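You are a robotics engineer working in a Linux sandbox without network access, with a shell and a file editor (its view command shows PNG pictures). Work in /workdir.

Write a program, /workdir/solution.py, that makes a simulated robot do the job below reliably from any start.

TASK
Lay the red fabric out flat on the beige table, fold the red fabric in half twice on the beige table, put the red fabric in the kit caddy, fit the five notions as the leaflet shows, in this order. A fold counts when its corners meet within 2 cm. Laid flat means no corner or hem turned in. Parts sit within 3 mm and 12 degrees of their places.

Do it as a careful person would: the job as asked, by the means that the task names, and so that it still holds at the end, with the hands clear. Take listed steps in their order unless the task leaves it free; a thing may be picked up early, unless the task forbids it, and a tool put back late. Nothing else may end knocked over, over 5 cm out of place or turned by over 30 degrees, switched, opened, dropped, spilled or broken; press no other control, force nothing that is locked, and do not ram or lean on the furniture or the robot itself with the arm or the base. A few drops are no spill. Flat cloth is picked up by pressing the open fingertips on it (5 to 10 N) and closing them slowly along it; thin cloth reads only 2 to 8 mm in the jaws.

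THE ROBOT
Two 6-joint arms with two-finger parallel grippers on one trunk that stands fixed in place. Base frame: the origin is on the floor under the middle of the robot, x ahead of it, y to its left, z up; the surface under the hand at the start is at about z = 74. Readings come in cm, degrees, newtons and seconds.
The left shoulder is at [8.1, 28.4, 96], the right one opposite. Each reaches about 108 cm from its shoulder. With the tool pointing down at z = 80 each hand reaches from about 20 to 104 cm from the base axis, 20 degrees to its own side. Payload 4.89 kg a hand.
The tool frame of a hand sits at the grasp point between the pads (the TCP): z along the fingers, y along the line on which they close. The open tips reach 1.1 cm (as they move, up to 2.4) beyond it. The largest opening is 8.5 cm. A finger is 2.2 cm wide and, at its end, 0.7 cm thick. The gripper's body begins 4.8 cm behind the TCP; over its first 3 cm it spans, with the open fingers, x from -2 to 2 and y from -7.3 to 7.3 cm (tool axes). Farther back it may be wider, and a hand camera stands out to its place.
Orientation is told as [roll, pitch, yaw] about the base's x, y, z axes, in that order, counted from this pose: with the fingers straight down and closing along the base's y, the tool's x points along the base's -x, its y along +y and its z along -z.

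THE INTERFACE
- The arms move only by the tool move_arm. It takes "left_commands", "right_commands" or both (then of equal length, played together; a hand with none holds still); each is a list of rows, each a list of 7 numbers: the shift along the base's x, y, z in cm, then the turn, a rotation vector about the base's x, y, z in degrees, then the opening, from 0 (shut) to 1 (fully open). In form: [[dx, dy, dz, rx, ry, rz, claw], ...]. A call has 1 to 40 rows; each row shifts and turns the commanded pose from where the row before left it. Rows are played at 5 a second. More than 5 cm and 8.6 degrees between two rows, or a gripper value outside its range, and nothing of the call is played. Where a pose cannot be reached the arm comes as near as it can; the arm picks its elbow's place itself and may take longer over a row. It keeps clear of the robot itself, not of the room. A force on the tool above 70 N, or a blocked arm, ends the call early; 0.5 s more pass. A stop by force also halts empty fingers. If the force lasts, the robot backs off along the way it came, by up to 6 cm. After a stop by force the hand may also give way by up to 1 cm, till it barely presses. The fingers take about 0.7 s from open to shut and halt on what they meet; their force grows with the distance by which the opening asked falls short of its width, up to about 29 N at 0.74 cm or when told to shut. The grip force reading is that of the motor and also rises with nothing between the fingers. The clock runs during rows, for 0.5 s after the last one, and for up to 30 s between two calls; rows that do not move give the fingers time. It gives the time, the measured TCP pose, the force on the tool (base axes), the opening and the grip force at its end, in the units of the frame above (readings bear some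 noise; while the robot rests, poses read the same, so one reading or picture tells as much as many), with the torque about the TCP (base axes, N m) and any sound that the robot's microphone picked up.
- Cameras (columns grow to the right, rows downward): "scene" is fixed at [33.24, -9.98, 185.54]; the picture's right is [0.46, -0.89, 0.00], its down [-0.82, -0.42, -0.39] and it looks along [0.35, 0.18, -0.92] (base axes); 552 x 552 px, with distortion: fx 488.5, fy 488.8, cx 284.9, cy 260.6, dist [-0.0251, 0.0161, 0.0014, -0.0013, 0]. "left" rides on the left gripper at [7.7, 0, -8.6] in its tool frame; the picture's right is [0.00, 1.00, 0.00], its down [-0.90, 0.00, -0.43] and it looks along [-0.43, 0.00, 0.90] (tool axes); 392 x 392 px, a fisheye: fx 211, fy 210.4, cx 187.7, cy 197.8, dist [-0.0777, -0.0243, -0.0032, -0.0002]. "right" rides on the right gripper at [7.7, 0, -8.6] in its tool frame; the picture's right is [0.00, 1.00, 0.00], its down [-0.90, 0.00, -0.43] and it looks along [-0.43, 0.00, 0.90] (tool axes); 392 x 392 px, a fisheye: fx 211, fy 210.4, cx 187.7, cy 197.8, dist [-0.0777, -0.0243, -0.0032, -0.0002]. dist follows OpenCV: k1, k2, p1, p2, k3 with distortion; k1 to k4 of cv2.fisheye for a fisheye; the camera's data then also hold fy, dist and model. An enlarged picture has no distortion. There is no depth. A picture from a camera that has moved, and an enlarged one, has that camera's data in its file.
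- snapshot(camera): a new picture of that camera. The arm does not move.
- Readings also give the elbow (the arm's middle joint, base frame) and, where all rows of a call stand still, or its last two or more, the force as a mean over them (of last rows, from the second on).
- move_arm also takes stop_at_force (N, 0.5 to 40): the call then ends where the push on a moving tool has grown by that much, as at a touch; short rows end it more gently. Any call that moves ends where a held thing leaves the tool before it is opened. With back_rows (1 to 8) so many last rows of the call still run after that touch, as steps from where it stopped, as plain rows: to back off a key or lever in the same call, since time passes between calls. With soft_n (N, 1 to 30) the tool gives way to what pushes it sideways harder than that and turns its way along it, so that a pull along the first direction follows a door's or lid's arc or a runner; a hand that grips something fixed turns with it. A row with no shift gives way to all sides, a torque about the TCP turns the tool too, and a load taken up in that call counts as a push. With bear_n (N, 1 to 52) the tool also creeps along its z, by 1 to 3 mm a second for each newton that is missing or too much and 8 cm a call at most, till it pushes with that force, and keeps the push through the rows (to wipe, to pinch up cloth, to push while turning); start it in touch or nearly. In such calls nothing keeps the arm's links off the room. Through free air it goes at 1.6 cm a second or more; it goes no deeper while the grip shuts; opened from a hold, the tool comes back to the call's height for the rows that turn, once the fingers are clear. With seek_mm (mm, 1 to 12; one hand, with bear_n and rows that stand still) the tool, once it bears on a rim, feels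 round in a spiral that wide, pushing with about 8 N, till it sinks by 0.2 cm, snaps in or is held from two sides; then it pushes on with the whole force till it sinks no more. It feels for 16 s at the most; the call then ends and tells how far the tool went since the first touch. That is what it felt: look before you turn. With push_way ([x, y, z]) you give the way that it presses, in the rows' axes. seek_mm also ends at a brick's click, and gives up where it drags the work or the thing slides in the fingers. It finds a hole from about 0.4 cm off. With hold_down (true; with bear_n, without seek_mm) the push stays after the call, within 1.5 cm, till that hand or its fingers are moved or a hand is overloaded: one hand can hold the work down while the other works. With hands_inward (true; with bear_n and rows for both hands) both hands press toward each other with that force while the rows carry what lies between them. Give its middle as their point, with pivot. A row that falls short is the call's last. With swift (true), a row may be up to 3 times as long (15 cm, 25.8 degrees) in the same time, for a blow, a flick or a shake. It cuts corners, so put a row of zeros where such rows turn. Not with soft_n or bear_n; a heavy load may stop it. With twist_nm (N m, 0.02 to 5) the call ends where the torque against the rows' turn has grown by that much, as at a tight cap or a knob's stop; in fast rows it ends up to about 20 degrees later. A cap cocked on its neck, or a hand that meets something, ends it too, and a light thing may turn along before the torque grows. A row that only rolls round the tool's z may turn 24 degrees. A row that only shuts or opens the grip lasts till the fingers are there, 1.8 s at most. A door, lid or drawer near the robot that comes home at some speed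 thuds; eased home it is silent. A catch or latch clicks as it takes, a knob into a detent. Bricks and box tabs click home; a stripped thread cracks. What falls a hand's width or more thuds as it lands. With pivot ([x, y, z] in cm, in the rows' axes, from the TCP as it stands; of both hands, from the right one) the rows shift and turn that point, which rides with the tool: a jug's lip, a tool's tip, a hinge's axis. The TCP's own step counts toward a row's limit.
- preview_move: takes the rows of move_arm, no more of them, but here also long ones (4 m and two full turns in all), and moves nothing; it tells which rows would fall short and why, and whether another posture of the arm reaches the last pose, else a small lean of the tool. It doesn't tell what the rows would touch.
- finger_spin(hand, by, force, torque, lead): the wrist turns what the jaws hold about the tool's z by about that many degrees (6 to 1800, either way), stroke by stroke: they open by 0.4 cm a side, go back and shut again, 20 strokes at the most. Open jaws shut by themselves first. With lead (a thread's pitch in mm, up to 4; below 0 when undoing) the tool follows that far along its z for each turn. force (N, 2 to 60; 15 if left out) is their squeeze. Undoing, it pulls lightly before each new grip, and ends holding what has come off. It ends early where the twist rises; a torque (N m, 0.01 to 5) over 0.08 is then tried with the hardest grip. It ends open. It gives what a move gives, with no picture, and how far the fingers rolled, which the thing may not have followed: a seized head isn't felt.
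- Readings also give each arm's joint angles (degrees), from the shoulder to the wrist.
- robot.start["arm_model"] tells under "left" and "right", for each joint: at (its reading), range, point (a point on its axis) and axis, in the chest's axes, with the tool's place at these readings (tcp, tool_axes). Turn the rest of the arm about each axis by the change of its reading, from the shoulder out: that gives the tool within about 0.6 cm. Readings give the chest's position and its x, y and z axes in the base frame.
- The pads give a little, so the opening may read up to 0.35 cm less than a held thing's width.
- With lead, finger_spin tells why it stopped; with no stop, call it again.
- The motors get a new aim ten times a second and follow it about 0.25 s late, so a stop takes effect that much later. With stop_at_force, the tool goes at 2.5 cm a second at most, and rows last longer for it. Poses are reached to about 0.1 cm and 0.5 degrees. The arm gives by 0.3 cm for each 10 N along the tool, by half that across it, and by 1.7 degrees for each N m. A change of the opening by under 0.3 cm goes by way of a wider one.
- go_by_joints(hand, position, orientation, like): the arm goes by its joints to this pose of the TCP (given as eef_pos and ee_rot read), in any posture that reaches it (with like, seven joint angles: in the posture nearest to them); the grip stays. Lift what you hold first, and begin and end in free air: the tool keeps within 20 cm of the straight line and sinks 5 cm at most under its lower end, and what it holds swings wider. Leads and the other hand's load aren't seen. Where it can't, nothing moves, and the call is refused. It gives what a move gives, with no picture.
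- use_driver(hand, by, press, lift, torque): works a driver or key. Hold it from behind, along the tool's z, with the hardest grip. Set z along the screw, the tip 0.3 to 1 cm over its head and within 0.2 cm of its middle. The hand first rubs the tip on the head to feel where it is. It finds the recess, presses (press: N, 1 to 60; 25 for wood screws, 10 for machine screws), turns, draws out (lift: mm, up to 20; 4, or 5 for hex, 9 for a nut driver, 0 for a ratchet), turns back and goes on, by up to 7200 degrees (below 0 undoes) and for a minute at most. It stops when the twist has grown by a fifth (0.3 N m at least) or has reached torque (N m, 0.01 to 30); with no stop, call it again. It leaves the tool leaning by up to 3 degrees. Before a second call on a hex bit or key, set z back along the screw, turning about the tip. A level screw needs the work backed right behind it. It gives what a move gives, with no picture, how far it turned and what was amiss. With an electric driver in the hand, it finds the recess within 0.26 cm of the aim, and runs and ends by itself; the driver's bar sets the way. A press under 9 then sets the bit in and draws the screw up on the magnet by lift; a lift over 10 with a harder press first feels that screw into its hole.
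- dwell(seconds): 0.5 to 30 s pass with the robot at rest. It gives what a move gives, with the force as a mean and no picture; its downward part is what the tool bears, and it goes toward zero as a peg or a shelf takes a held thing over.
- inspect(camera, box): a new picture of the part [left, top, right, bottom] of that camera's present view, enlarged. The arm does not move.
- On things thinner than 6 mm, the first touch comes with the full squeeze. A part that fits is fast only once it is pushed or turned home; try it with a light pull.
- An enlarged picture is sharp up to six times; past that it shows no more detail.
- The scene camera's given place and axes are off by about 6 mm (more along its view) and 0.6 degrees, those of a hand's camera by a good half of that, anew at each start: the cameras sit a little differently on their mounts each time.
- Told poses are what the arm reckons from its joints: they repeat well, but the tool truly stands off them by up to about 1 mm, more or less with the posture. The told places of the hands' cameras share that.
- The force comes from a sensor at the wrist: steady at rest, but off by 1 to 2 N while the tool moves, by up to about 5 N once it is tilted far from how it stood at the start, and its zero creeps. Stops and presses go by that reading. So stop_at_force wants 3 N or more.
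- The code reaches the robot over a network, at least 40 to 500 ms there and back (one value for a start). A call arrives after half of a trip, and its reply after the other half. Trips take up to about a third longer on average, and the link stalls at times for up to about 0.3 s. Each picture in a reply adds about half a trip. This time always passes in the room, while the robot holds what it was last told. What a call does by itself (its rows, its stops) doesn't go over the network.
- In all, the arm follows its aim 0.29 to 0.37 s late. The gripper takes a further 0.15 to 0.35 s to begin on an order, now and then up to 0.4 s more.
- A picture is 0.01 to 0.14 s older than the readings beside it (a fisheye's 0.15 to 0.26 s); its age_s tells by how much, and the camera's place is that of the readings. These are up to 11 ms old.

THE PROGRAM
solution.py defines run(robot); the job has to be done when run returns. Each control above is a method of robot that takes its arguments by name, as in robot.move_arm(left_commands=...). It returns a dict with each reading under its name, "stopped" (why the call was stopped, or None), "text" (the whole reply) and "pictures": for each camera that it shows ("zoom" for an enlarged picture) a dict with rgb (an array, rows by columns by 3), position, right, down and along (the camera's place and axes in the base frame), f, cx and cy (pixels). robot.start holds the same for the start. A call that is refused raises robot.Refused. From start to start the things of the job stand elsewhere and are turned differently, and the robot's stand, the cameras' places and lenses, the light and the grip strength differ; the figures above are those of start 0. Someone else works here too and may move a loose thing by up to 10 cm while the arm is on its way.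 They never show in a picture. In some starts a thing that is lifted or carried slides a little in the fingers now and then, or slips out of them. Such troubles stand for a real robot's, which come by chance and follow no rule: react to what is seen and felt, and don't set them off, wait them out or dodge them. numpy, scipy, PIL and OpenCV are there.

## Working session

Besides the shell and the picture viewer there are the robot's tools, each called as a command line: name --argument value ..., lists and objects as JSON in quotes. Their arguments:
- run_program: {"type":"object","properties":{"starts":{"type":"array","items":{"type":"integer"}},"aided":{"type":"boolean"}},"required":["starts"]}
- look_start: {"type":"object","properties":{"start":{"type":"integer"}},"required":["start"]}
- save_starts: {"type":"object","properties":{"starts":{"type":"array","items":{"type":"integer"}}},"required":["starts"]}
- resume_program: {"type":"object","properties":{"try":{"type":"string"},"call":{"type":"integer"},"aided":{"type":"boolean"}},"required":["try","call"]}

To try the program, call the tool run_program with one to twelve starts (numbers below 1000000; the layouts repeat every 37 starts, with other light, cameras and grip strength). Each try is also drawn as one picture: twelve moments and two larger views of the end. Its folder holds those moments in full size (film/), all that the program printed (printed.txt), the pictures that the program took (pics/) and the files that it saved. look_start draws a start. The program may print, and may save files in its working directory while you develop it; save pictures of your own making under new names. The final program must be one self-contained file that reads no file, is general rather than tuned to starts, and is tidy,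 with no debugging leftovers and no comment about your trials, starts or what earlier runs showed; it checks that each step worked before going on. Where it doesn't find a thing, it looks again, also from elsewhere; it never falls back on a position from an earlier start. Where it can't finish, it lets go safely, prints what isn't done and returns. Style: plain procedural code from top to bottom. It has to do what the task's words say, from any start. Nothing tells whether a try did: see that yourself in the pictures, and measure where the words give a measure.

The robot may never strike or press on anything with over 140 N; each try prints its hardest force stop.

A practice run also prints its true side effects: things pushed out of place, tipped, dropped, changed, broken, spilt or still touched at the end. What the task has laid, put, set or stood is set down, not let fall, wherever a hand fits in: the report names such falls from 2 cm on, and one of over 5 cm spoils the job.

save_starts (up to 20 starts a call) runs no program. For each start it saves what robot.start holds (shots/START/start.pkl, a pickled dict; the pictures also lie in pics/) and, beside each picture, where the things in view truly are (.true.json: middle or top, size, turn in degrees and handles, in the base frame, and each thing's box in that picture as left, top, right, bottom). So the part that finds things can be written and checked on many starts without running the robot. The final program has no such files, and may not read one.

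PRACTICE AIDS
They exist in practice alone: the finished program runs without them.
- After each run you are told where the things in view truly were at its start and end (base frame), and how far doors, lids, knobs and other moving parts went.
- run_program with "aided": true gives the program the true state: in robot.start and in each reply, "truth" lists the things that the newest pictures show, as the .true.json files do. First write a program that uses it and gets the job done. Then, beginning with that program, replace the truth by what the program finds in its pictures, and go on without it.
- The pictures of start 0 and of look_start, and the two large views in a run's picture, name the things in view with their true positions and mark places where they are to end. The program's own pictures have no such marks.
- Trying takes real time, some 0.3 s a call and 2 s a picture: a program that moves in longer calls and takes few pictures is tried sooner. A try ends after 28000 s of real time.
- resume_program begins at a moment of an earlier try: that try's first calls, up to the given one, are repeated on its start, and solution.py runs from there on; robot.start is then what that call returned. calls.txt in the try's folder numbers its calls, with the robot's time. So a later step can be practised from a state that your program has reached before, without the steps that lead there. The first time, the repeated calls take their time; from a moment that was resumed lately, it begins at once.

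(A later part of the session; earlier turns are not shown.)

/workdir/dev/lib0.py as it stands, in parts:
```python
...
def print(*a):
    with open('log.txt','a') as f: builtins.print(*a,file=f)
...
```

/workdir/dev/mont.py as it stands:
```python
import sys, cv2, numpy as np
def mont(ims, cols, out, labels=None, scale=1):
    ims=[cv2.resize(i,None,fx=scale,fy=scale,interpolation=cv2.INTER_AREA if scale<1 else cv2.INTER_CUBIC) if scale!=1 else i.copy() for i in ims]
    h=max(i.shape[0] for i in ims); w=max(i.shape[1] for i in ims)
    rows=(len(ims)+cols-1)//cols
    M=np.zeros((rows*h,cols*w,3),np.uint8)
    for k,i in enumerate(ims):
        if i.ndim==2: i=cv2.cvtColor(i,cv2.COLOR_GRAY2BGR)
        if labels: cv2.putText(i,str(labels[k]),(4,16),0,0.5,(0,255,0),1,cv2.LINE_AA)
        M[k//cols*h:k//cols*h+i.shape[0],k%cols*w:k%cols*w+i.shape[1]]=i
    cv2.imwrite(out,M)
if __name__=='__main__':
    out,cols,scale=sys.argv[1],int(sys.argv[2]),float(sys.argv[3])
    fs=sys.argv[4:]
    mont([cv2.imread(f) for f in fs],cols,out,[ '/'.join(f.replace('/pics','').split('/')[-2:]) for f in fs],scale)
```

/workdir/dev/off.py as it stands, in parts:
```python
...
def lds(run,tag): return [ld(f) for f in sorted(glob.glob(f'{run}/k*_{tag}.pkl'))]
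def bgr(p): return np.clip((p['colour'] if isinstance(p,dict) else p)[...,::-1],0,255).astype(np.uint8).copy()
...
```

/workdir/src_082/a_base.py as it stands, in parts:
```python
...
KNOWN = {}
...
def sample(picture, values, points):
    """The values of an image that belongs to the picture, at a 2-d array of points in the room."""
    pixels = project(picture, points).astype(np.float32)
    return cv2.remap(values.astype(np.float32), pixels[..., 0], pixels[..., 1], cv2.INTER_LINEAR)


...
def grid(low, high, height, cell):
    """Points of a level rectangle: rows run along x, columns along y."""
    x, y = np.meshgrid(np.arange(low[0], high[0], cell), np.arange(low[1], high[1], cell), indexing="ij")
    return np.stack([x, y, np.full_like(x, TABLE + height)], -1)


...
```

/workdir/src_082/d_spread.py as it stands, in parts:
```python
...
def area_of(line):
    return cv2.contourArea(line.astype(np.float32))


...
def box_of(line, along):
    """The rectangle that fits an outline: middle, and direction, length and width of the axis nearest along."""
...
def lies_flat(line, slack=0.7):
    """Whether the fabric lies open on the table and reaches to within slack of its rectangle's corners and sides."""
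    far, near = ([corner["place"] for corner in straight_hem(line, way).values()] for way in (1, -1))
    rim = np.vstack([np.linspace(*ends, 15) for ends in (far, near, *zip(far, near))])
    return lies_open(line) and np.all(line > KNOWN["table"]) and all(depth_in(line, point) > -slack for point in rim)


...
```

run_program --starts '[20,21,22,23,24,25,26,27,28,29,30,31]'

```text
start 20: the program ran to its end; ended at 1987 s after 759 calls; force stops 0; side effects: kit fabric is still touched; picture: runs/082_start20/film.png
truly, at the start (base frame, cm): red fabric middle [55.2, -18.9, 76.2], its own corners [[63.0, -24.6, 74.1], [63.0, -8.6, 77.0], [58.2, -21.0, 79.0], [46.9, -27.3, 74.1]], 21% lying open; beige table top [81.5, 17.0, 74.0], turned 90.0 degrees; kit caddy top [70.3, 20.0, 75.1], turned -90.0 degrees; fabric glue pen middle [41.9, 38.6, 75.0], turned -1.0 degrees; round tape measure middle [45.8, 25.8, 75.4], turned -90.0 degrees; brass thimble middle [59.0, 0.4, 75.1], turned 86.0 degrees; pincushion middle [51.4, -7.4, 76.0], turned 140.0 degrees; chalk liner middle [45.8, 17.0, 77.3], turned 114.0 degrees; black class mat middle [61.0, 20.0, 74.1], turned -90.0 degrees; kit caddy middle [66.2, 20.0, 76.0], turned -90.0 degrees
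truly, at the end (base frame, cm): red fabric middle [49.6, -28.3, 73.9], its own corners [[60.8, -51.1, 74.1], [60.6, -5.6, 74.1], [36.9, -6.2, 71.1], [37.1, -49.6, 71.1]], 86% lying open; beige table top [81.5, 17.0, 74.0], turned 90.0 degrees; kit caddy top [69.9, 19.7, 75.1], turned -90.0 degrees; fabric glue pen middle [41.9, 38.6, 75.0], turned -1.0 degrees; round tape measure middle [45.8, 25.8, 75.4], turned -90.0 degrees; brass thimble middle [60.5, 40.1, 75.1], turned 85.0 degrees; pincushion middle [45.5, 10.0, 76.3], turned 124.0 degrees; chalk liner middle [45.8, 17.0, 77.3], turned 114.0 degrees; kit caddy middle [65.7, 19.7, 76.0], turned -90.0 degrees; black class mat middle [61.0, 20.0, 74.1], turned -90.0 degrees; leaflet middle [95.5, -4.1, 87.3], turned -96.0 degrees
EXC

start 21: the program ran to its end; ended at 1313 s after 633 calls; force stops 0; side effects: none; picture: runs/082_start21/film.png
truly, at the start (base frame, cm): red fabric middle [62.3, -6.4, 76.4], its own corners [[69.4, -11.3, 74.1], [65.4, 5.0, 75.5], [62.1, -10.0, 78.4], [60.3, -21.4, 74.1]], 19% lying open; beige table top [86.5, 32.0, 74.0], turned 90.0 degrees; kit caddy top [75.3, 35.0, 75.1], turned -90.0 degrees; fabric glue pen middle [56.8, 68.3, 77.6], turned 37.0 degrees; round tape measure middle [46.5, 34.7, 75.4], turned -25.0 degrees; brass thimble middle [45.5, 27.5, 75.4], turned -174.0 degrees; pincushion middle [57.2, 9.3, 76.0], turned -14.0 degrees; chalk liner middle [52.9, 17.4, 77.0], turned -66.0 degrees; black class mat middle [66.0, 35.0, 74.1], turned -90.0 degrees; kit caddy middle [71.2, 35.0, 76.0], turned -90.0 degrees
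truly, at the end (base frame, cm): red fabric middle [75.8, 36.0, 75.5], its own corners [[69.1, 25.3, 75.5], [68.7, 24.8, 75.9], [68.1, 25.6, 76.7], [68.5, 25.4, 75.2]], 27% lying open; beige table top [86.5, 32.0, 74.0], turned 90.0 degrees; kit caddy top [75.4, 35.0, 75.1], turned -90.0 degrees; fabric glue pen middle [60.7, 32.1, 78.7], turned 37.0 degrees; round tape measure middle [60.8, 37.7, 76.2], turned -25.0 degrees; brass thimble middle [60.6, 24.0, 77.3], turned -174.0 degrees; pincushion middle [60.7, 44.8, 77.1], turned -13.0 degrees; chalk liner middle [60.7, 27.9, 78.1], turned -67.0 degrees; black class mat middle [66.0, 35.0, 74.1], turned -90.0 degrees; kit caddy middle [71.3, 35.0, 76.0], turned -90.0 degrees
The fabric is folded and in the caddy, and the five notions are fitted.

start 22: the program ran to its end; ended at 1285 s after 644 calls; force stops 0; side effects: none; picture: runs/082_start22/film.png
truly, at the start (base frame, cm): red fabric middle [66.3, -5.8, 76.3], its own corners [[72.5, -11.8, 74.5], [66.4, 3.4, 74.5], [66.1, -8.3, 77.8], [61.2, -21.2, 74.1]], 19% lying open; beige table top [86.5, 32.0, 74.0], turned 90.0 degrees; kit caddy top [75.3, 35.0, 75.1], turned -90.0 degrees; fabric glue pen middle [53.3, 63.5, 77.6], turned -51.0 degrees; round tape measure middle [51.3, 45.2, 75.4], turned 47.0 degrees; brass thimble middle [54.1, 37.8, 75.4], turned 140.0 degrees; pincushion middle [51.4, 8.8, 76.0], turned -26.0 degrees; chalk liner middle [48.4, 54.2, 77.0], turned 28.0 degrees; black class mat middle [66.0, 35.0, 74.1], turned -90.0 degrees; kit caddy middle [71.2, 35.0, 76.0], turned -90.0 degrees
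truly, at the end (base frame, cm): red fabric middle [75.9, 35.5, 75.8], its own corners [[68.0, 25.0, 75.1], [68.5, 26.9, 75.2], [68.4, 27.1, 75.1], [67.9, 26.3, 75.5]], 25% lying open; beige table top [86.5, 32.0, 74.0], turned 90.0 degrees; kit caddy top [75.4, 34.9, 75.1], turned -90.0 degrees; fabric glue pen middle [60.8, 31.9, 78.7], turned -50.0 degrees; round tape measure middle [60.8, 37.6, 76.2], turned 52.0 degrees; brass thimble middle [60.8, 23.8, 77.3], turned -130.0 degrees; pincushion middle [60.8, 44.7, 77.1], turned -34.0 degrees; chalk liner middle [60.8, 27.8, 78.1], turned 29.0 degrees; black class mat middle [66.0, 35.0, 74.1], turned -90.0 degrees; kit caddy middle [71.2, 34.9, 76.0], turned -90.0 degrees; leaflet middle [101.1, 17.4, 87.3], turned -81.0 degrees
The fabric is folded and in the caddy, and the five notions are fitted.

start 23: the program ran to its end; ended at 825 s after 459 calls; force stops 0; side effects: none; picture: runs/082_start23/film.png
truly, at the start (base frame, cm): red fabric middle [73.8, -3.6, 76.3], its own corners [[79.4, -9.2, 75.4], [71.8, 7.5, 74.8], [75.6, -7.5, 79.2], [71.4, -19.8, 74.1]], 18% lying open; beige table top [96.5, 32.0, 74.0], turned 90.0 degrees; kit caddy top [85.3, 35.0, 75.1], turned -90.0 degrees; fabric glue pen middle [56.8, 48.5, 77.9], turned -90.0 degrees; round tape measure middle [62.0, 40.0, 75.4], turned 148.0 degrees; brass thimble middle [77.9, 55.6, 75.1], turned 72.0 degrees; pincushion middle [60.8, 27.9, 76.3], turned -90.0 degrees; chalk liner middle [64.3, 0.9, 77.0], turned -151.0 degrees; black class mat middle [76.0, 35.0, 74.1], turned -90.0 degrees; kit caddy middle [81.2, 35.0, 76.0], turned -90.0 degrees
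truly, at the end (base frame, cm): red fabric middle [84.9, 35.4, 75.6], its own corners [[78.4, 24.8, 75.6], [77.7, 24.3, 75.2], [78.2, 27.2, 75.6], [79.0, 24.3, 75.5]], 27% lying open; beige table top [96.5, 32.0, 74.0], turned 90.0 degrees; kit caddy top [85.4, 35.0, 75.1], turned -90.0 degrees; fabric glue pen middle [70.7, 32.1, 78.7], turned -90.0 degrees; round tape measure middle [70.8, 37.6, 76.2], turned -168.0 degrees; brass thimble middle [70.7, 24.1, 77.3], turned 66.0 degrees; pincushion middle [70.7, 44.9, 77.1], turned -90.0 degrees; chalk liner middle [70.7, 27.9, 78.1], turned -150.0 degrees; black class mat middle [76.0, 35.0, 74.1], turned -90.0 degrees; kit caddy middle [81.2, 35.0, 76.0], turned -90.0 degrees
The fabric is folded and in the caddy, and the five notions are fitted.

start 24: the program ran to its end; ended at 1999 s after 881 calls; force stops 0; side effects: kit fabric is still touched; picture: runs/082_start24/film.png
truly, at the start (base frame, cm): red fabric middle [59.9, -18.8, 76.4], its own corners [[67.9, -21.5, 76.1], [56.1, -4.4, 74.8], [66.9, -20.2, 76.8], [61.0, -31.7, 74.1]], 19% lying open; beige table top [86.5, 27.0, 74.0], turned 90.0 degrees; kit caddy top [75.3, 30.0, 75.1], turned -90.0 degrees; fabric glue pen middle [49.9, 19.5, 77.9], turned -87.0 degrees; round tape measure middle [55.0, 58.6, 75.1], turned -151.0 degrees; brass thimble middle [44.6, 32.2, 75.4], turned -41.0 degrees; pincushion middle [50.1, 8.2, 76.0], turned 29.0 degrees; chalk liner middle [50.2, 26.0, 77.3], turned -166.0 degrees; black class mat middle [66.0, 30.0, 74.1], turned -90.0 degrees; kit caddy middle [71.2, 30.0, 76.0], turned -90.0 degrees
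truly, at the end (base frame, cm): red fabric middle [54.8, -17.0, 74.2], its own corners [[65.5, -40.3, 74.1], [65.6, 5.2, 74.1], [40.7, 5.3, 74.2], [41.4, -37.0, 72.6]], 84% lying open; beige table top [86.5, 27.0, 74.0], turned 90.0 degrees; kit caddy top [75.3, 30.0, 75.1], turned -90.0 degrees; fabric glue pen middle [49.9, 19.5, 77.9], turned -87.0 degrees; round tape measure middle [55.0, 58.6, 75.1], turned -151.0 degrees; brass thimble middle [44.6, 32.2, 75.4], turned -41.0 degrees; pincushion middle [50.5, 36.0, 76.3], turned 28.0 degrees; chalk liner middle [50.2, 26.0, 77.3], turned -166.0 degrees; black class mat middle [66.0, 30.0, 74.1], turned -90.0 degrees; kit caddy middle [71.2, 30.0, 76.0], turned -90.0 degrees
EXC

start 25: the program ran to its end; ended at 847 s after 473 calls; force stops 0; side effects: none; picture: runs/082_start25/film.png
truly, at the start (base frame, cm): red fabric middle [74.9, -12.2, 76.0], its own corners [[81.8, -18.5, 75.6], [76.7, -1.9, 74.1], [68.4, -16.5, 75.8], [75.8, -28.0, 74.3]], 22% lying open; beige table top [91.5, 27.0, 74.0], turned 90.0 degrees; kit caddy top [80.3, 30.0, 75.1], turned -90.0 degrees; fabric glue pen middle [55.1, 0.8, 77.6], turned -150.0 degrees; round tape measure middle [51.9, 35.3, 75.4], turned 180.0 degrees; brass thimble middle [58.1, 31.3, 75.4], turned -73.0 degrees; pincushion middle [56.2, 58.4, 76.0], turned -100.0 degrees; chalk liner middle [58.5, 24.4, 77.3], turned 18.0 degrees; black class mat middle [71.0, 30.0, 74.1], turned -90.0 degrees; kit caddy middle [76.2, 30.0, 76.0], turned -90.0 degrees
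truly, at the end (base frame, cm): red fabric middle [80.9, 30.6, 75.5], its own corners [[73.4, 20.7, 75.6], [73.3, 19.9, 75.1], [73.5, 19.9, 75.4], [73.3, 20.1, 75.5]], 25% lying open; beige table top [91.5, 27.0, 74.0], turned 90.0 degrees; kit caddy top [80.5, 30.0, 75.1], turned -90.0 degrees; fabric glue pen middle [65.8, 27.0, 78.7], turned -148.0 degrees; round tape measure middle [65.8, 32.7, 76.2], turned 180.0 degrees; brass thimble middle [65.8, 18.9, 77.3], turned -68.0 degrees; pincushion middle [65.8, 39.7, 77.1], turned -100.0 degrees; chalk liner middle [65.9, 22.9, 78.1], turned 17.0 degrees; black class mat middle [71.0, 30.0, 74.1], turned -90.0 degrees; kit caddy middle [76.4, 30.0, 76.0], turned -90.0 degrees
The fabric is folded and in the caddy, and the five notions are fitted.

start 26: the program ran to its end; ended at 2321 s after 1001 calls; force stops 0; side effects: kit fabric is still touched; picture: runs/082_start26/film.png
truly, at the start (base frame, cm): red fabric middle [85.2, -16.7, 75.9], its own corners [[92.2, -22.4, 74.5], [87.3, -2.5, 74.1], [90.6, -12.9, 78.7], [78.9, -32.0, 74.1]], 23% lying open; beige table top [101.5, 22.0, 74.0], turned 90.0 degrees; kit caddy top [90.3, 25.0, 75.1], turned -90.0 degrees; fabric glue pen middle [61.1, 47.2, 77.6], turned -33.0 degrees; round tape measure middle [70.4, 48.6, 75.1], turned -65.0 degrees; brass thimble middle [64.3, 29.1, 75.4], turned 83.0 degrees; pincushion middle [68.7, 0.0, 76.0], turned 60.0 degrees; chalk liner middle [62.2, 43.2, 74.7], turned 178.0 degrees; black class mat middle [81.0, 25.0, 74.1], turned -90.0 degrees; kit caddy middle [86.2, 25.0, 76.0], turned -90.0 degrees
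truly, at the end (base frame, cm): red fabric middle [79.2, -28.3, 74.2], its own corners [[86.4, -5.6, 74.1], [86.2, -51.1, 73.9], [86.3, -50.8, 75.0], [85.7, -6.1, 74.7]], 51% lying open; beige table top [101.5, 22.0, 74.0], turned 90.0 degrees; kit caddy top [90.4, 25.0, 75.1], turned -90.0 degrees; fabric glue pen middle [61.1, 47.2, 77.6], turned -33.0 degrees; round tape measure middle [70.4, 48.6, 75.1], turned -65.0 degrees; brass thimble middle [64.3, 29.1, 75.4], turned 83.0 degrees; pincushion middle [65.4, 15.0, 76.3], turned 60.0 degrees; chalk liner middle [62.2, 43.2, 74.7], turned 178.0 degrees; black class mat middle [81.0, 25.0, 74.1], turned -90.0 degrees; kit caddy middle [86.2, 25.0, 76.0], turned -90.0 degrees
EXC

start 27: the program ran to its end; ended at 901 s after 495 calls; force stops 0; side effects: none; picture: runs/082_start27/film.png
truly, at the start (base frame, cm): red fabric middle [65.1, -8.8, 76.0], its own corners [[74.0, -10.3, 76.0], [66.9, 2.0, 75.5], [63.1, -15.1, 76.4], [67.9, -23.3, 74.1]], 22% lying open; beige table top [91.5, 37.0, 74.0], turned 90.0 degrees; kit caddy top [80.3, 40.0, 75.1], turned -90.0 degrees; fabric glue pen middle [54.8, 58.8, 75.0], turned 0.0 degrees; round tape measure middle [59.6, 62.5, 75.1], turned -165.0 degrees; brass thimble middle [51.8, 45.2, 75.4], turned 136.0 degrees; pincushion middle [51.3, 24.0, 76.3], turned -179.0 degrees; chalk liner middle [52.7, 64.7, 77.0], turned -24.0 degrees; black class mat middle [71.0, 40.0, 74.1], turned -90.0 degrees; kit caddy middle [76.2, 40.0, 76.0], turned -90.0 degrees
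truly, at the end (base frame, cm): red fabric middle [80.6, 40.7, 75.5], its own corners [[72.7, 30.9, 75.4], [73.3, 30.1, 75.1], [73.2, 30.5, 75.3], [73.3, 29.5, 75.4]], 26% lying open; beige table top [91.5, 37.0, 74.0], turned 90.0 degrees; kit caddy top [80.4, 40.0, 75.1], turned -90.0 degrees; fabric glue pen middle [65.7, 36.9, 78.7], turned -166.0 degrees; round tape measure middle [65.6, 42.7, 76.2], turned -180.0 degrees; brass thimble middle [65.6, 29.1, 77.3], turned 136.0 degrees; pincushion middle [65.6, 49.8, 77.1], turned -179.0 degrees; chalk liner middle [65.7, 33.0, 78.1], turned -24.0 degrees; black class mat middle [71.0, 40.0, 74.1], turned -90.0 degrees; kit caddy middle [76.2, 40.0, 76.0], turned -90.0 degrees
The fabric is folded and in the caddy, and the five notions are fitted.

start 28: the program ran to its end; ended at 2027 s after 818 calls; force stops 0; side effects: kit fabric is still touched; picture: runs/082_start28/film.png
truly, at the start (base frame, cm): red fabric middle [59.3, -16.8, 76.3], its own corners [[64.8, -22.2, 75.9], [58.8, -7.2, 75.9], [59.0, -20.3, 78.3], [58.1, -32.8, 74.2]], 19% lying open; beige table top [81.5, 22.0, 74.0], turned 90.0 degrees; kit caddy top [70.3, 25.0, 75.1], turned -90.0 degrees; fabric glue pen middle [40.4, 16.6, 77.9], turned 151.0 degrees; round tape measure middle [45.8, 39.3, 75.4], turned -76.0 degrees; brass thimble middle [40.7, 5.9, 75.1], turned 52.0 degrees; pincushion middle [41.9, 27.2, 76.3], turned -118.0 degrees; chalk liner middle [47.6, 26.1, 77.3], turned 102.0 degrees; kit caddy middle [66.2, 25.0, 76.0], turned -90.0 degrees; black class mat middle [61.0, 25.0, 74.1], turned -90.0 degrees; leaflet middle [97.4, 6.5, 87.3], turned -83.0 degrees
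truly, at the end (base frame, cm): red fabric middle [52.6, -23.9, 99.4], its own corners [[52.2, -43.9, 105.9], [54.8, -22.3, 92.8], [52.5, 0.6, 107.7], [54.5, -37.8, 90.1]], 25% lying open; beige table top [81.5, 22.0, 74.0], turned 90.0 degrees; kit caddy top [70.3, 25.0, 75.1], turned -90.0 degrees; fabric glue pen middle [40.4, 16.6, 77.9], turned 151.0 degrees; round tape measure middle [45.8, 39.3, 75.4], turned -76.0 degrees; brass thimble middle [47.5, 15.0, 75.4], turned 53.0 degrees; pincushion middle [41.9, 27.2, 76.3], turned -118.0 degrees; chalk liner middle [47.6, 26.1, 77.3], turned 102.0 degrees
EXC

start 29: the program ran to its end; ended at 2228 s after 983 calls; force stops 0; side effects: kit fabric is still touched; picture: runs/082_start29/film.png
truly, at the start (base frame, cm): red fabric middle [63.3, -1.8, 76.0], its own corners [[70.3, -7.6, 74.6], [66.0, 8.9, 74.8], [57.5, -5.7, 76.1], [59.2, -16.5, 74.1]], 22% lying open; beige table top [86.5, 37.0, 74.0], turned 90.0 degrees; kit caddy top [75.3, 40.0, 75.1], turned -90.0 degrees; fabric glue pen middle [49.1, 62.6, 77.6], turned -32.0 degrees; round tape measure middle [57.6, 63.4, 75.1], turned 126.0 degrees; brass thimble middle [51.4, 19.3, 75.1], turned 107.0 degrees; pincushion middle [69.9, 18.7, 76.0], turned 70.0 degrees; chalk liner middle [57.2, 11.2, 77.0], turned -118.0 degrees; black class mat middle [66.0, 40.0, 74.1], turned -90.0 degrees; kit caddy middle [71.2, 40.0, 76.0], turned -90.0 degrees
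truly, at the end (base frame, cm): red fabric middle [57.9, -10.7, 98.0], its own corners [[57.8, -12.6, 76.1], [57.5, 9.6, 106.8], [54.3, -12.3, 89.8], [58.3, -9.1, 94.5]], 12% lying open; beige table top [86.5, 37.0, 74.0], turned 90.0 degrees; kit caddy top [75.3, 40.0, 75.1], turned -90.0 degrees; fabric glue pen middle [49.1, 62.6, 77.6], turned -32.0 degrees; round tape measure middle [57.6, 63.4, 75.1], turned 126.0 degrees; brass thimble middle [48.4, 43.9, 75.4], turned 111.0 degrees; pincushion middle [52.5, 38.0, 76.3], turned 71.0 degrees; chalk liner middle [52.5, 30.0, 77.3], turned -119.0 degrees
EXC

start 30: the program ran to its end; ended at 875 s after 473 calls; force stops 0; side effects: none; picture: runs/082_start30/film.png
truly, at the start (base frame, cm): red fabric middle [61.5, -1.6, 76.1], its own corners [[69.3, -6.0, 74.1], [60.0, 9.2, 74.9], [61.5, -6.3, 79.3], [62.9, -17.6, 74.1]], 21% lying open; beige table top [86.5, 37.0, 74.0], turned 90.0 degrees; kit caddy top [75.3, 40.0, 75.1], turned -90.0 degrees; fabric glue pen middle [46.9, 31.4, 77.9], turned 39.0 degrees; round tape measure middle [47.3, 46.1, 75.4], turned -169.0 degrees; brass thimble middle [53.3, 63.0, 75.1], turned -157.0 degrees; pincushion middle [60.8, 19.5, 76.0], turned -113.0 degrees; chalk liner middle [58.8, 73.8, 77.0], turned 167.0 degrees; kit caddy middle [71.2, 40.0, 76.0], turned -90.0 degrees; black class mat middle [66.0, 40.0, 74.1], turned -90.0 degrees
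truly, at the end (base frame, cm): red fabric middle [76.1, 40.7, 75.6], its own corners [[68.2, 30.3, 75.7], [68.5, 29.6, 75.1], [68.5, 30.8, 75.3], [70.4, 31.4, 75.6]], 26% lying open; beige table top [86.5, 37.0, 74.0], turned 90.0 degrees; kit caddy top [75.4, 40.0, 75.1], turned -90.0 degrees; fabric glue pen middle [60.8, 37.1, 78.7], turned 39.0 degrees; round tape measure middle [60.8, 42.7, 76.2], turned -169.0 degrees; brass thimble middle [60.8, 29.0, 77.3], turned -158.0 degrees; pincushion middle [60.8, 49.8, 77.1], turned -119.0 degrees; chalk liner middle [60.8, 33.0, 78.1], turned 167.0 degrees; black class mat middle [66.0, 40.0, 74.1], turned -90.0 degrees; kit caddy middle [71.3, 40.0, 76.0], turned -90.0 degrees
The fabric is folded and in the caddy, and the five notions are fitted.

start 31: the program ran to its end; ended at 1312 s after 584 calls; force stops 0; side effects: none; picture: runs/082_start31/film.png
truly, at the start (base frame, cm): red fabric middle [60.7, -23.5, 76.0], its own corners [[67.7, -27.2, 74.2], [68.1, -12.4, 76.5], [62.8, -25.8, 79.7], [56.1, -37.5, 74.1]], 21% lying open; beige table top [86.5, 17.0, 74.0], turned 90.0 degrees; kit caddy top [75.3, 20.0, 75.1], turned -90.0 degrees; fabric glue pen middle [53.8, 31.0, 77.9], turned -157.0 degrees; round tape measure middle [50.8, 42.7, 75.1], turned -54.0 degrees; brass thimble middle [68.8, 0.0, 75.1], turned 106.0 degrees; pincushion middle [52.2, 23.1, 76.3], turned -103.0 degrees; chalk liner middle [48.9, 1.6, 77.0], turned -77.0 degrees; black class mat middle [66.0, 20.0, 74.1], turned -90.0 degrees; kit caddy middle [71.2, 20.0, 76.0], turned -90.0 degrees
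truly, at the end (base frame, cm): red fabric middle [75.4, 20.6, 75.6], its own corners [[68.1, 10.3, 75.5], [67.9, 10.0, 75.1], [68.8, 10.2, 75.4], [68.7, 10.3, 75.4]], 26% lying open; beige table top [86.5, 17.0, 74.0], turned 90.0 degrees; kit caddy top [75.4, 20.0, 75.1], turned -90.0 degrees; fabric glue pen middle [60.6, 17.0, 78.7], turned -157.0 degrees; round tape measure middle [60.7, 22.8, 76.2], turned -54.0 degrees; brass thimble middle [60.6, 9.0, 77.3], turned 113.0 degrees; pincushion middle [60.7, 29.9, 77.1], turned -58.0 degrees; chalk liner middle [60.7, 12.9, 78.1], turned -78.0 degrees; black class mat middle [66.0, 20.0, 74.1], turned -90.0 degrees; kit caddy middle [71.2, 20.0, 76.0], turned -90.0 degrees; leaflet middle [99.1, -2.9, 87.3], turned -93.0 degrees
The fabric is folded and in the caddy, and the five notions are fitted.
```

```bash
cd /workdir; for d in runs/082*; do echo $d $(cat $d/printed.txt | tr '\n' '|') $(tail -1 $d/log.txt); done
```

```text
runs/082_start20 EXC| real 3301.35 sim 1986.7
runs/082_start21 The fabric is folded and in the caddy, and the five notions are fitted.| real 1862.36 sim 1312.5
runs/082_start22 The fabric is folded and in the caddy, and the five notions are fitted.| real 1824.54 sim 1284.5
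runs/082_start23 The fabric is folded and in the caddy, and the five notions are fitted.| real 1113.47 sim 824.5
runs/082_start24 EXC| real 3315.59 sim 1999.0
runs/082_start25 The fabric is folded and in the caddy, and the five notions are fitted.| real 1108.85 sim 847.3
runs/082_start26 EXC| real 3304.9 sim 2320.5
runs/082_start27 The fabric is folded and in the caddy, and the five notions are fitted.| real 1187.2 sim 900.7
runs/082_start28 EXC| real 3300.65 sim 2026.7
runs/082_start29 EXC| real 3308.89 sim 2228.4
runs/082_start30 The fabric is folded and in the caddy, and the five notions are fitted.| real 1149.54 sim 874.5
runs/082_start31 The fabric is folded and in the caddy, and the five notions are fitted.| real 1672.67 sim 1312.3
```

```bash
cd /workdir && cat dev/sm.py | head -40; python3 dev/sm.py 082 | cut -c1-1500
```

```text
import glob,re,sys
for fn in sorted(glob.glob('/workdir/runs/%s*/log.txt'%sys.argv[1])):
    s=fn.split('/')[3][9:]+':'
    for l in open(fn):
        if l.startswith('real'): s+=' real%.0f'%float(l.split()[1])
        if not l.startswith('> '): continue
        n=l.split()[1]; r=l.split('->')[1].strip(); ok=not r.startswith(('False','0 ','None')) and r!='0'; t=re.search(r' t(\d+)',l)
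        if n=='pinch': s+='P' if ok else 'p'
        elif n=='catch_lowest_corner': s+='C' if ok else 'c'
        elif n=='hang_between_hands': s+=(('H' if ' 45 ->' in l else 'D')+'%.0f'%float(r.split()[0]))
        elif n=='spread_fabric': s+='\n     FLAT@%s '%t.group(1)
        elif n=='untuck': s+='U'
        elif n=='print_cut': s+=' %.2f'%float(r)
        elif n=='hem_is_covered': s+='X' if ok else '-'
        elif n=='corners_meet': s+='' if ok else ' REJ'
        elif n=='scoop': s+='S' if ok else 's'
        elif n=='has_size' and not ok:
            v=eval(r[6:]); k=l.split('->')[0].split()[-1]
            if not(k=='1' and v[2]<420): s+=' size%s'%v[0]
        elif n=='corner_offset': s+=' '+re.sub(r'(\d\.\d)\d(?!, \[)',r'\1',r).replace(' ','')
        elif n=='corner_drag': s+=' d'+re.sub(r'(\d\.\d)\d',r'\1',r).replace(' ','')
    print(s)
20:PCD49CD49-PH42pPCD49CD49-PH40PpCD49XPPH40PCD49CD49XPPH41PpCD49XPPH41PCD49CD49-CD49-PH40PPH43 real3301
21:PCD49CD49-PH0CD49XPPH37CD49XPPH41
     FLAT@674  size[46.39, 30.21]
     FLAT@790 S d-0.1- d-0.3- [-0.9,-0.2][0.9] [-0.3,0.5][0.9]S [-0.4,-0.8][0.9]S [0.3,0.6][0.9] real1862
22:PCD49CD49-PH43UUUUPPH41CD49XPPH41
     FLAT@772 S d0.1- d0.2- [-0.5,-0.2][0.9] [-0.5,0.2][0.9]S [0.1,-1.0][0.9]S [-0.2,0.8][0.9] real1825
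23:PCD49CD49-PH42
     FLAT@358 S d-0.0- d-0.4- [-0.7,-0.2][0.9] [-0.6,0.3][0.9]S [-0.1,-0.8][0.9]S [0.6,0.5][0.9] real1113
24:PCD49CD49-PH41ppPPH41PCD49CD49XPpPH39PPH41PCD49CD49XPPH40PPH43PCD49CD49-PH43PPH41PCD49CD49XPPH40PPH42 real3316
25:PCD49CD49-PH41
     FLAT@364 S d0.0- d-0.0- [-0.9,-0.4][0.9] [-0.7,0.6][0.9]S [-0.4,-0.8][0.9]S [0.1,0.5][0.9] real1109
26:PCD49CD49-PH42
     FLAT@414 S d-0.1- d-0.2- [-0.6,-0.5][0.9] [-1.0,0.2][0.9]S [-0.0,-1.1][0.9]S [-0.0,1.0][0.9] REJPPCD49CD49-PH43CD49XPPH39UPPH42UUPCD49CD49-PH42UUPPH43
     FLAT@2166 S d-0.3- d0.4- [-1.0,-0.2][0.9] [-0.5,0.3][0.9]S real3305
27:PCD47CD49-PH41
     FLAT@386 S d-0.1- d-0.2- [-0.8,-0.3][0.9] [-0.8,0.2][0.9]S [0.1,-1.2][0.9]S [-0.1,1.0][0.9] real1187
28:PCD49CD49-PH42UUpUUPCD49CD49XPPH41PPH43PCD49CD49-PH40PPH43PCD49CD49-PH41PPH43PCD49CD49XPPH40C real3301
29:PCD47CD49-PH41UUpUUUpUUUPPH41UUPCD49CD49XPpPH41PPH43PCD49CD49-PH39
     FLAT@1852 s size[46.71, 31.07]U
     FLAT@1997 S d0.5- d0.3- [-0.6,0.2][0.9] [-0.8,0.1][0.8]S size[25.44, 18.24]PC real3309
30:PCD49CD49-PH43
     FLAT@374 S d0.0- d-0.5- [-0.5,-0.6][0.9] [-0.8,0.5][0.9]S [-0.3,-0.5][0.9]S [0.2,0.4][0.9] real1150
31:PCD49CD49-PH42UUPPH43
     FLAT@746 S d-0.4- d-0.2- [-1.4,-0.3][0.9] [-0.8,0.6][0.9]S [-0.3,-0.5][0.9]S [1.0,0.5][0.9] real1673
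```

```bash
cd /workdir/dev && cat fv.py; cat > lv.py <<'E'
from off import *
# views of (nearly) open cloth
import glob
ims=[];lab=[]
for a in sys.argv[2:]:
  r,*n=a.split(':'); r=glob.glob('/workdir/runs/%s*'%r)[0]; k=0
  for p in sorted(lds(r,'fab'),key=lambda p:p['call']):
    if p['line'] is None or area_of(p['line'])<900 or p['known']['table'] is None: continue
    if n and not int(n[0])<=p['call']<=int(n[1]): continue
    T=np.array(p['known']['table']); pts=grid(T+(-4,0),T+(38,60),0.3,0.2); im=bgr(sample(p,p['rgb'],pts))
    ims.append(im); lab.append('%s #%d'%(r[-2:],p['call']))
mont(ims,int(sys.argv[1]),'/workdir/v/a.png',lab)
E
python3 lv.py 6 082_start20:0:800 082_start24:0:500
```

```text
from off import *
# fv.py cols run:lo:hi ...  top views of the fabric looks with tips
ims=[];lab=[]
for a in sys.argv[2:]:
    r,lo,hi=a.split(':')
    for p in sorted(lds('/workdir/runs/'+r,'fab'),key=lambda p:p['call'])[int(lo):int(hi) or None]:
        KNOWN['table']=T=np.array(p['known']['table']); pts=grid(T+(-6,-2),T+(40,62),0.3,0.2); im=bgr(sample(p,p['rgb'],pts)); l=p['line']; s=''
        px=lambda q:(int((q[1]-T[1]+2)*5),int((q[0]-T[0]+6)*5))
        if l is not None:
            for t in tips_of(l):
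                if t['angle']<135: cv2.putText(im,'%.0f'%t['angle'],px(t['place']),0,.35,(255,0,0))
            s='%.0f%s%s%s'%(area_of(l),' F'*bool(free_far_hem(l)),' O'*int(lies_open(l)),' flat'*int(lies_flat(l)))
        if p['truth']:
            for i,c in enumerate(tr(p,'red fabric')['own_corners']): cv2.circle(im,px(c),3,(0,160,0),-1); cv2.putText(im,str(i),px(np.array(c)+(3,1,0)),0,.4,(0,120,0))
        ims.append(im); lab.append('#%d %s'%(p['call'],s))
mont(ims,int(sys.argv[1]),'/workdir/v/a.png',lab)
```

View /workdir/v/a.png

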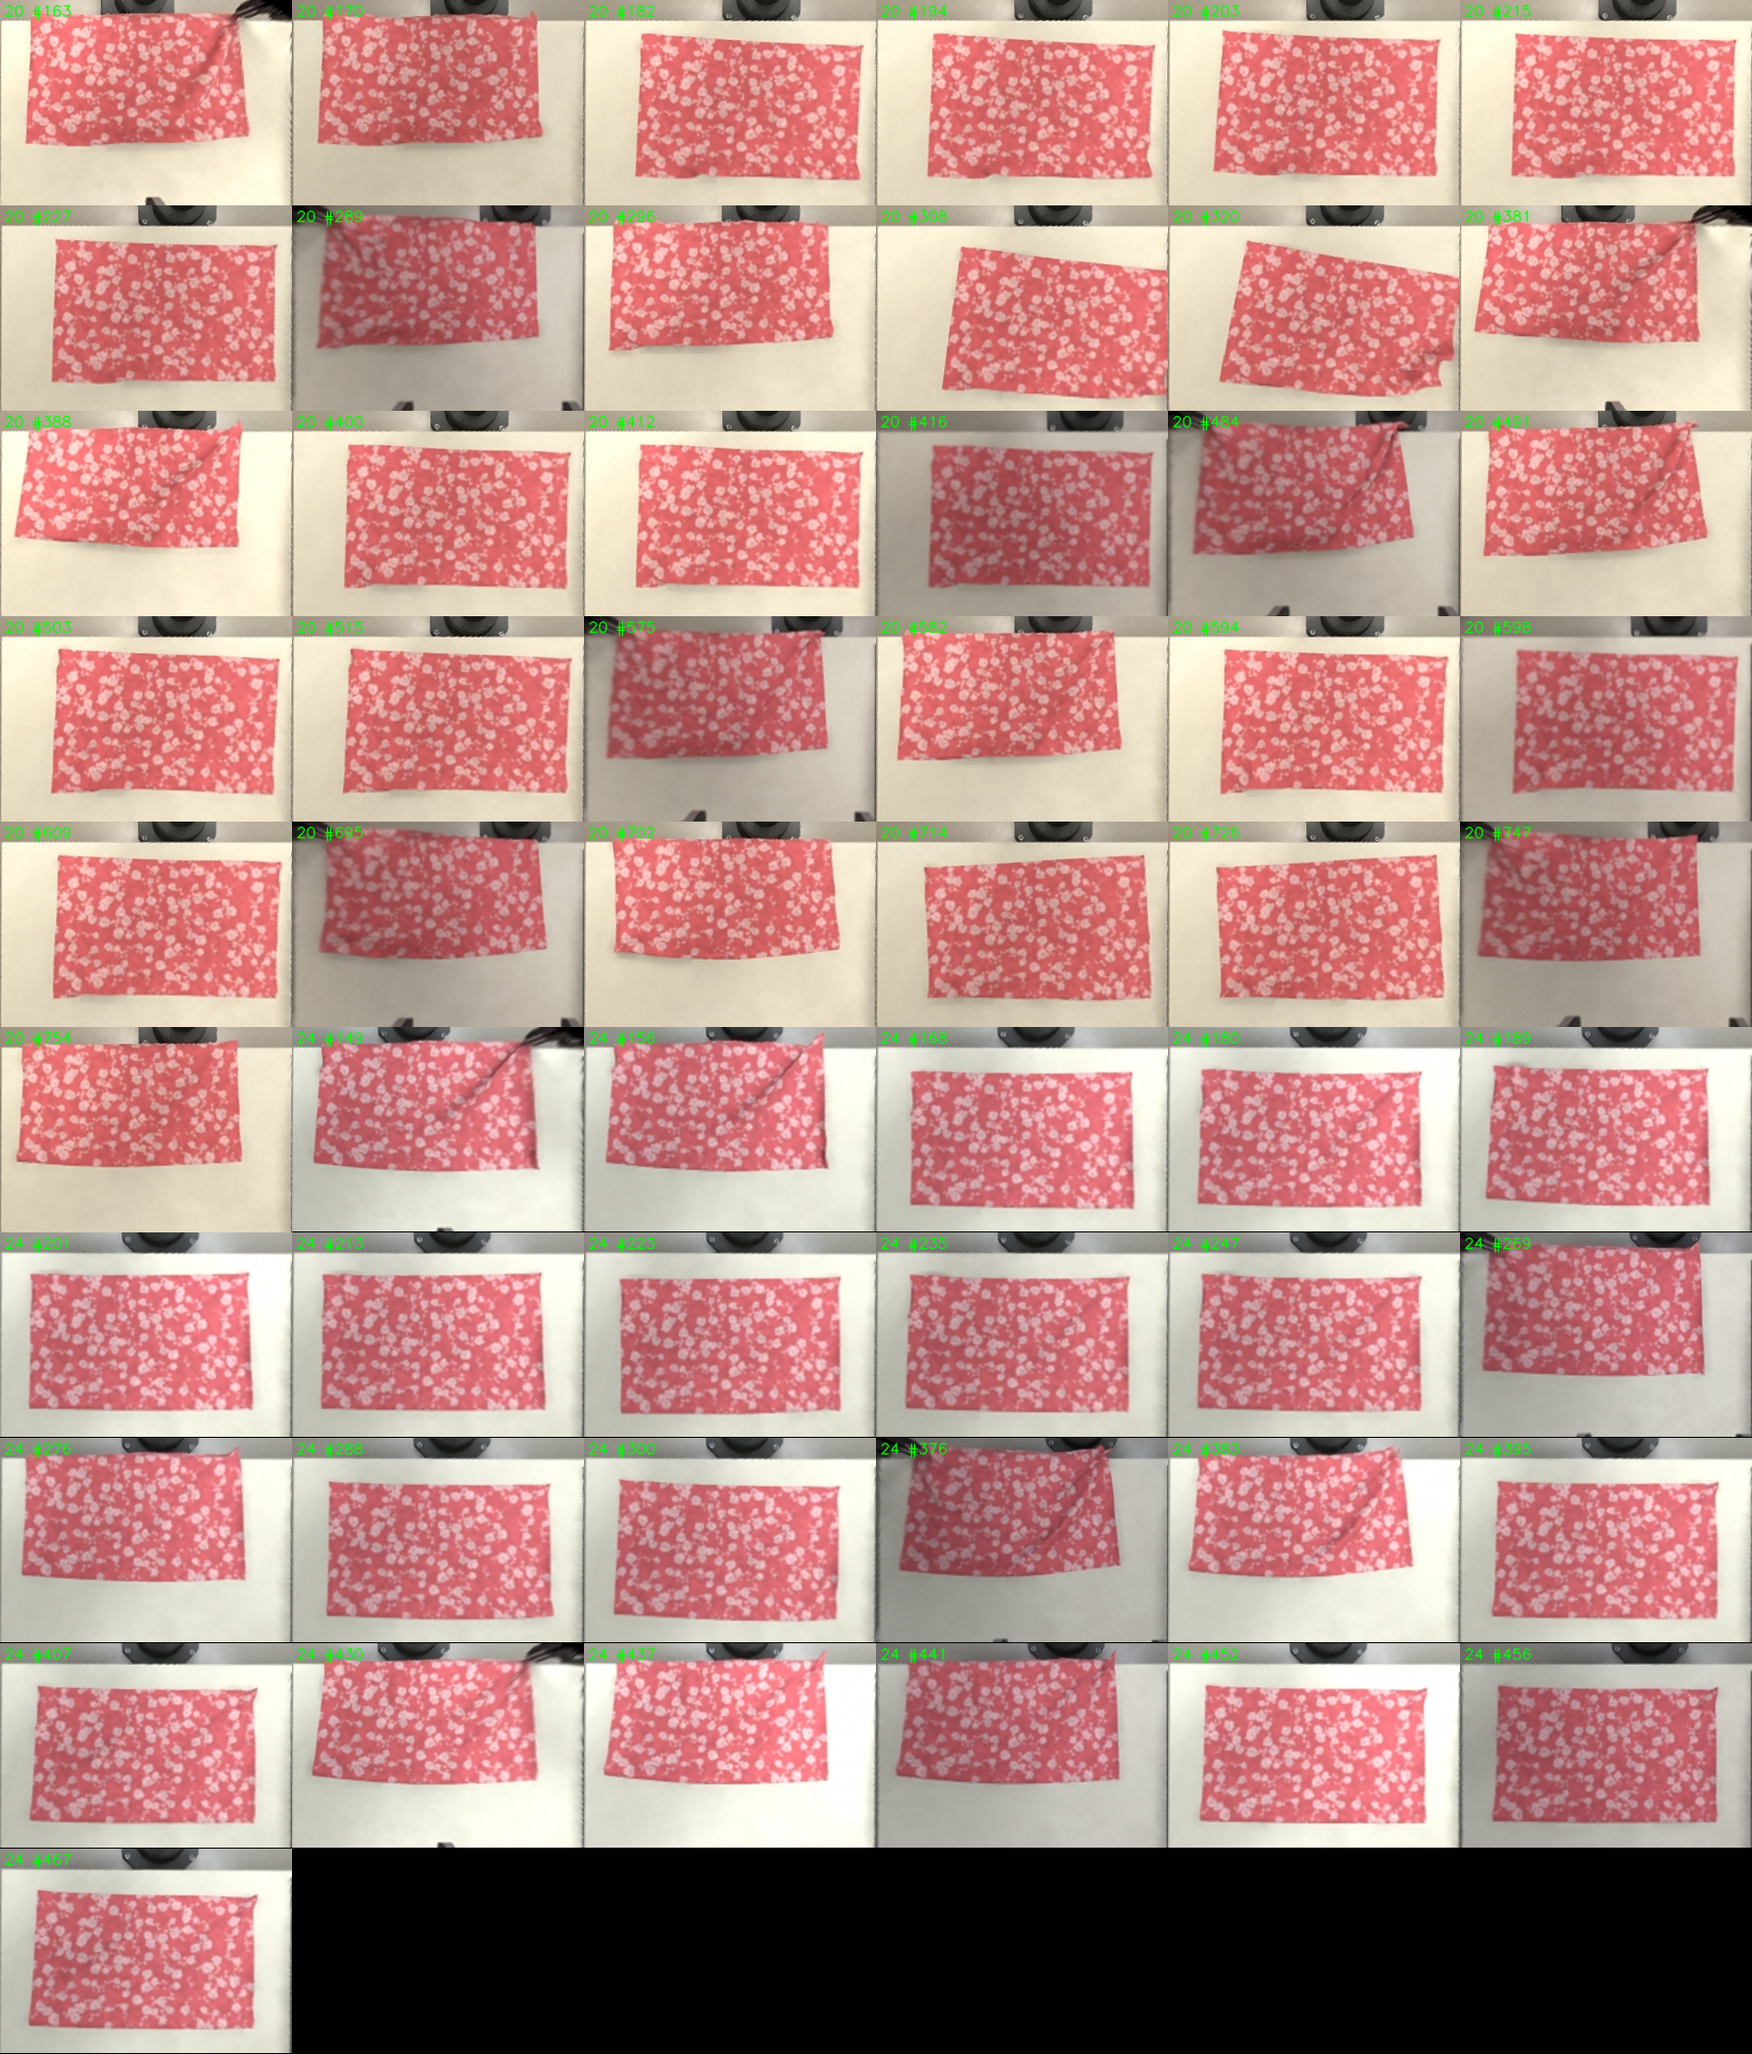

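```bash
cd /workdir/dev && cat > sz.py <<'E'
from off import *
import glob
for a in sys.argv[1:]:
 for r in sorted(glob.glob('/workdir/runs/%s*'%a)):
  s=r[-9:]
  for p in sorted(lds(r,'fab'),key=lambda p:p['call']):
    l=p['line']
    if l is None or area_of(l)<900 or p['known']['table'] is None: continue
    KNOWN['table']=T=np.array(p['known']['table'])
    if l[:,0].min()<T[0]+.3:
        if not s.endswith('|'): s+=' |'
        continue
    b=box_of(l,0); s+=' %d:%.1fx%.1f%s'%(p['call'],b[2],b[3],'F'*int(lies_flat(l)))
  print(T.round(),s[:420])
E
python3 sz.py 082 ; python3 lv.py 6 082_start28:0:420 082_start29:0:470 082_start31:0:300 082_start22:0:300; python3 -c "
import cv2;a=cv2.imread('/workdir/v/a.png');print(a.shape)"
```

```text
[ 39. -55.] 2_start20 | 182:27.8x45.2 194:27.8x45.2 203:28.3x44.8 215:28.0x45.1 227:28.1x45.3 | 308:28.0x46.3 320:28.0x45.9 | 400:28.0x45.4 412:27.9x45.4 416:27.8x45.2 | 503:27.9x45.3 515:27.9x45.4 | 594:27.9x45.3 598:27.9x45.2 609:27.9x45.5 | 714:28.2x45.4 726:28.2x45.5 |
[ 44. -40.] 2_start21 | 273:28.6x45.1F 292:28.6x45.1F | 323:29.4x45.6F 342:29.4x45.5F |
[ 44. -40.] 2_start22 | 165:29.1x45.3 189:29.2x45.2 201:29.1x45.4 225:29.2x45.1 | 317:29.3x45.2F 336:29.3x45.2F |
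[ 54. -40.] 2_start23 | 169:29.2x45.2F 188:29.2x45.2F |
[ 43. -45.] 2_start24 | 168:27.6x45.5 180:27.3x45.3 189:27.7x44.9 201:27.7x45.2 213:27.7x45.3 223:27.6x45.0 235:27.3x45.3 247:27.2x45.3 | 288:27.4x45.6 300:27.5x45.4 | 395:27.7x45.5 407:27.5x45.4 | 452:27.6x45.4 456:27.6x45.4 467:27.5x45.2 | 553:27.3x45.3 565:27.2x45.0 | 605:27.0x45.2 617:26.9x44.9 | 697:27.4x45.2 709:26.9x44.8 713:27.0x44.8 | 755:27.3x45.3 767:27.1x45.1 | 853:27.0x45.2 865:27.4x45.0
[ 48. -45.] 2_start25 | 166:29.7x45.8F 170:29.3x45.3F 188:29.8x45.9F 192:29.3x45.2F |
[ 58. -50.] 2_start26 | 175:29.6x45.8F 181:29.3x45.5F 199:29.6x45.9F | 466:31.7x54.1 | 509:29.0x45.7 515:28.7x45.3 536:29.1x45.4 542:29.0x45.3 553:28.4x45.8 559:28.1x45.6 | 607:29.2x45.6 613:29.0x45.2 634:29.2x45.6 640:29.1x45.3 651:29.1x45.8 657:28.8x45.5 678:29.0x45.5 684:29.0x45.4 | 770:29.5x45.7 776:29.3x45.3 797:29.6x45.5 803:29.4x45.2 814:29.4x45.7F 820:29.2x45.4 841:29.5x45.7 847:29.2x45.2 | 894:29.5x45.9F 900:29.3x45.5F 
[ 48. -35.] 2_start27 | 166:29.3x45.5F 170:29.0x45.0F 188:29.3x45.5F 192:29.0x45.0F |
[ 39. -50.] 2_start28 | 168:28.6x45.4 189:29.4x45.3 201:29.3x45.6 222:29.4x45.4 231:29.3x45.4 243:29.0x45.6 264:29.4x45.4 276:29.3x45.5 297:29.4x45.4 | 384:28.1x45.4 396:28.1x45.5 | 436:28.0x45.5 448:28.0x45.5 | 528:28.1x45.5 540:27.9x45.4 | 581:27.9x45.6 593:27.9x45.6 | 673:28.0x45.6 685:28.0x45.7 | 725:28.0x45.6 737:28.0x45.6 |
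[ 44. -35.] 2_start29 | 204:29.4x44.8 225:29.4x44.8 229:28.9x44.0 240:29.4x45.3 261:29.4x45.6 270:29.4x45.4 282:29.3x45.3 286:28.9x44.6 310:29.3x45.3 314:28.9x44.7 325:29.3x45.6 329:28.8x44.9 351:29.2x45.6 355:28.8x44.9 364:29.4x45.0F 376:29.1x45.7 401:29.1x45.6 413:29.1x45.6 417:28.6x45.0 439:29.1x45.6 443:28.6x44.9 | 485:29.6x45.7 507:29.6x45.7 519:29.5x45.8 523:29.0x45.1 544:29.5x45.8 | 642:28.4x45.4 654:28.4x45.5 | 695:27.8x
[ 44. -35.] 2_start30 | 166:29.3x45.4F 185:29.3x45.5F |
[ 43. -55.] 2_start31 | 185:28.7x45.6 207:28.9x45.6 219:28.9x45.5 241:29.1x45.5 | 281:29.2x45.5F 300:29.2x45.5F |
(2110, 1800, 3)
```

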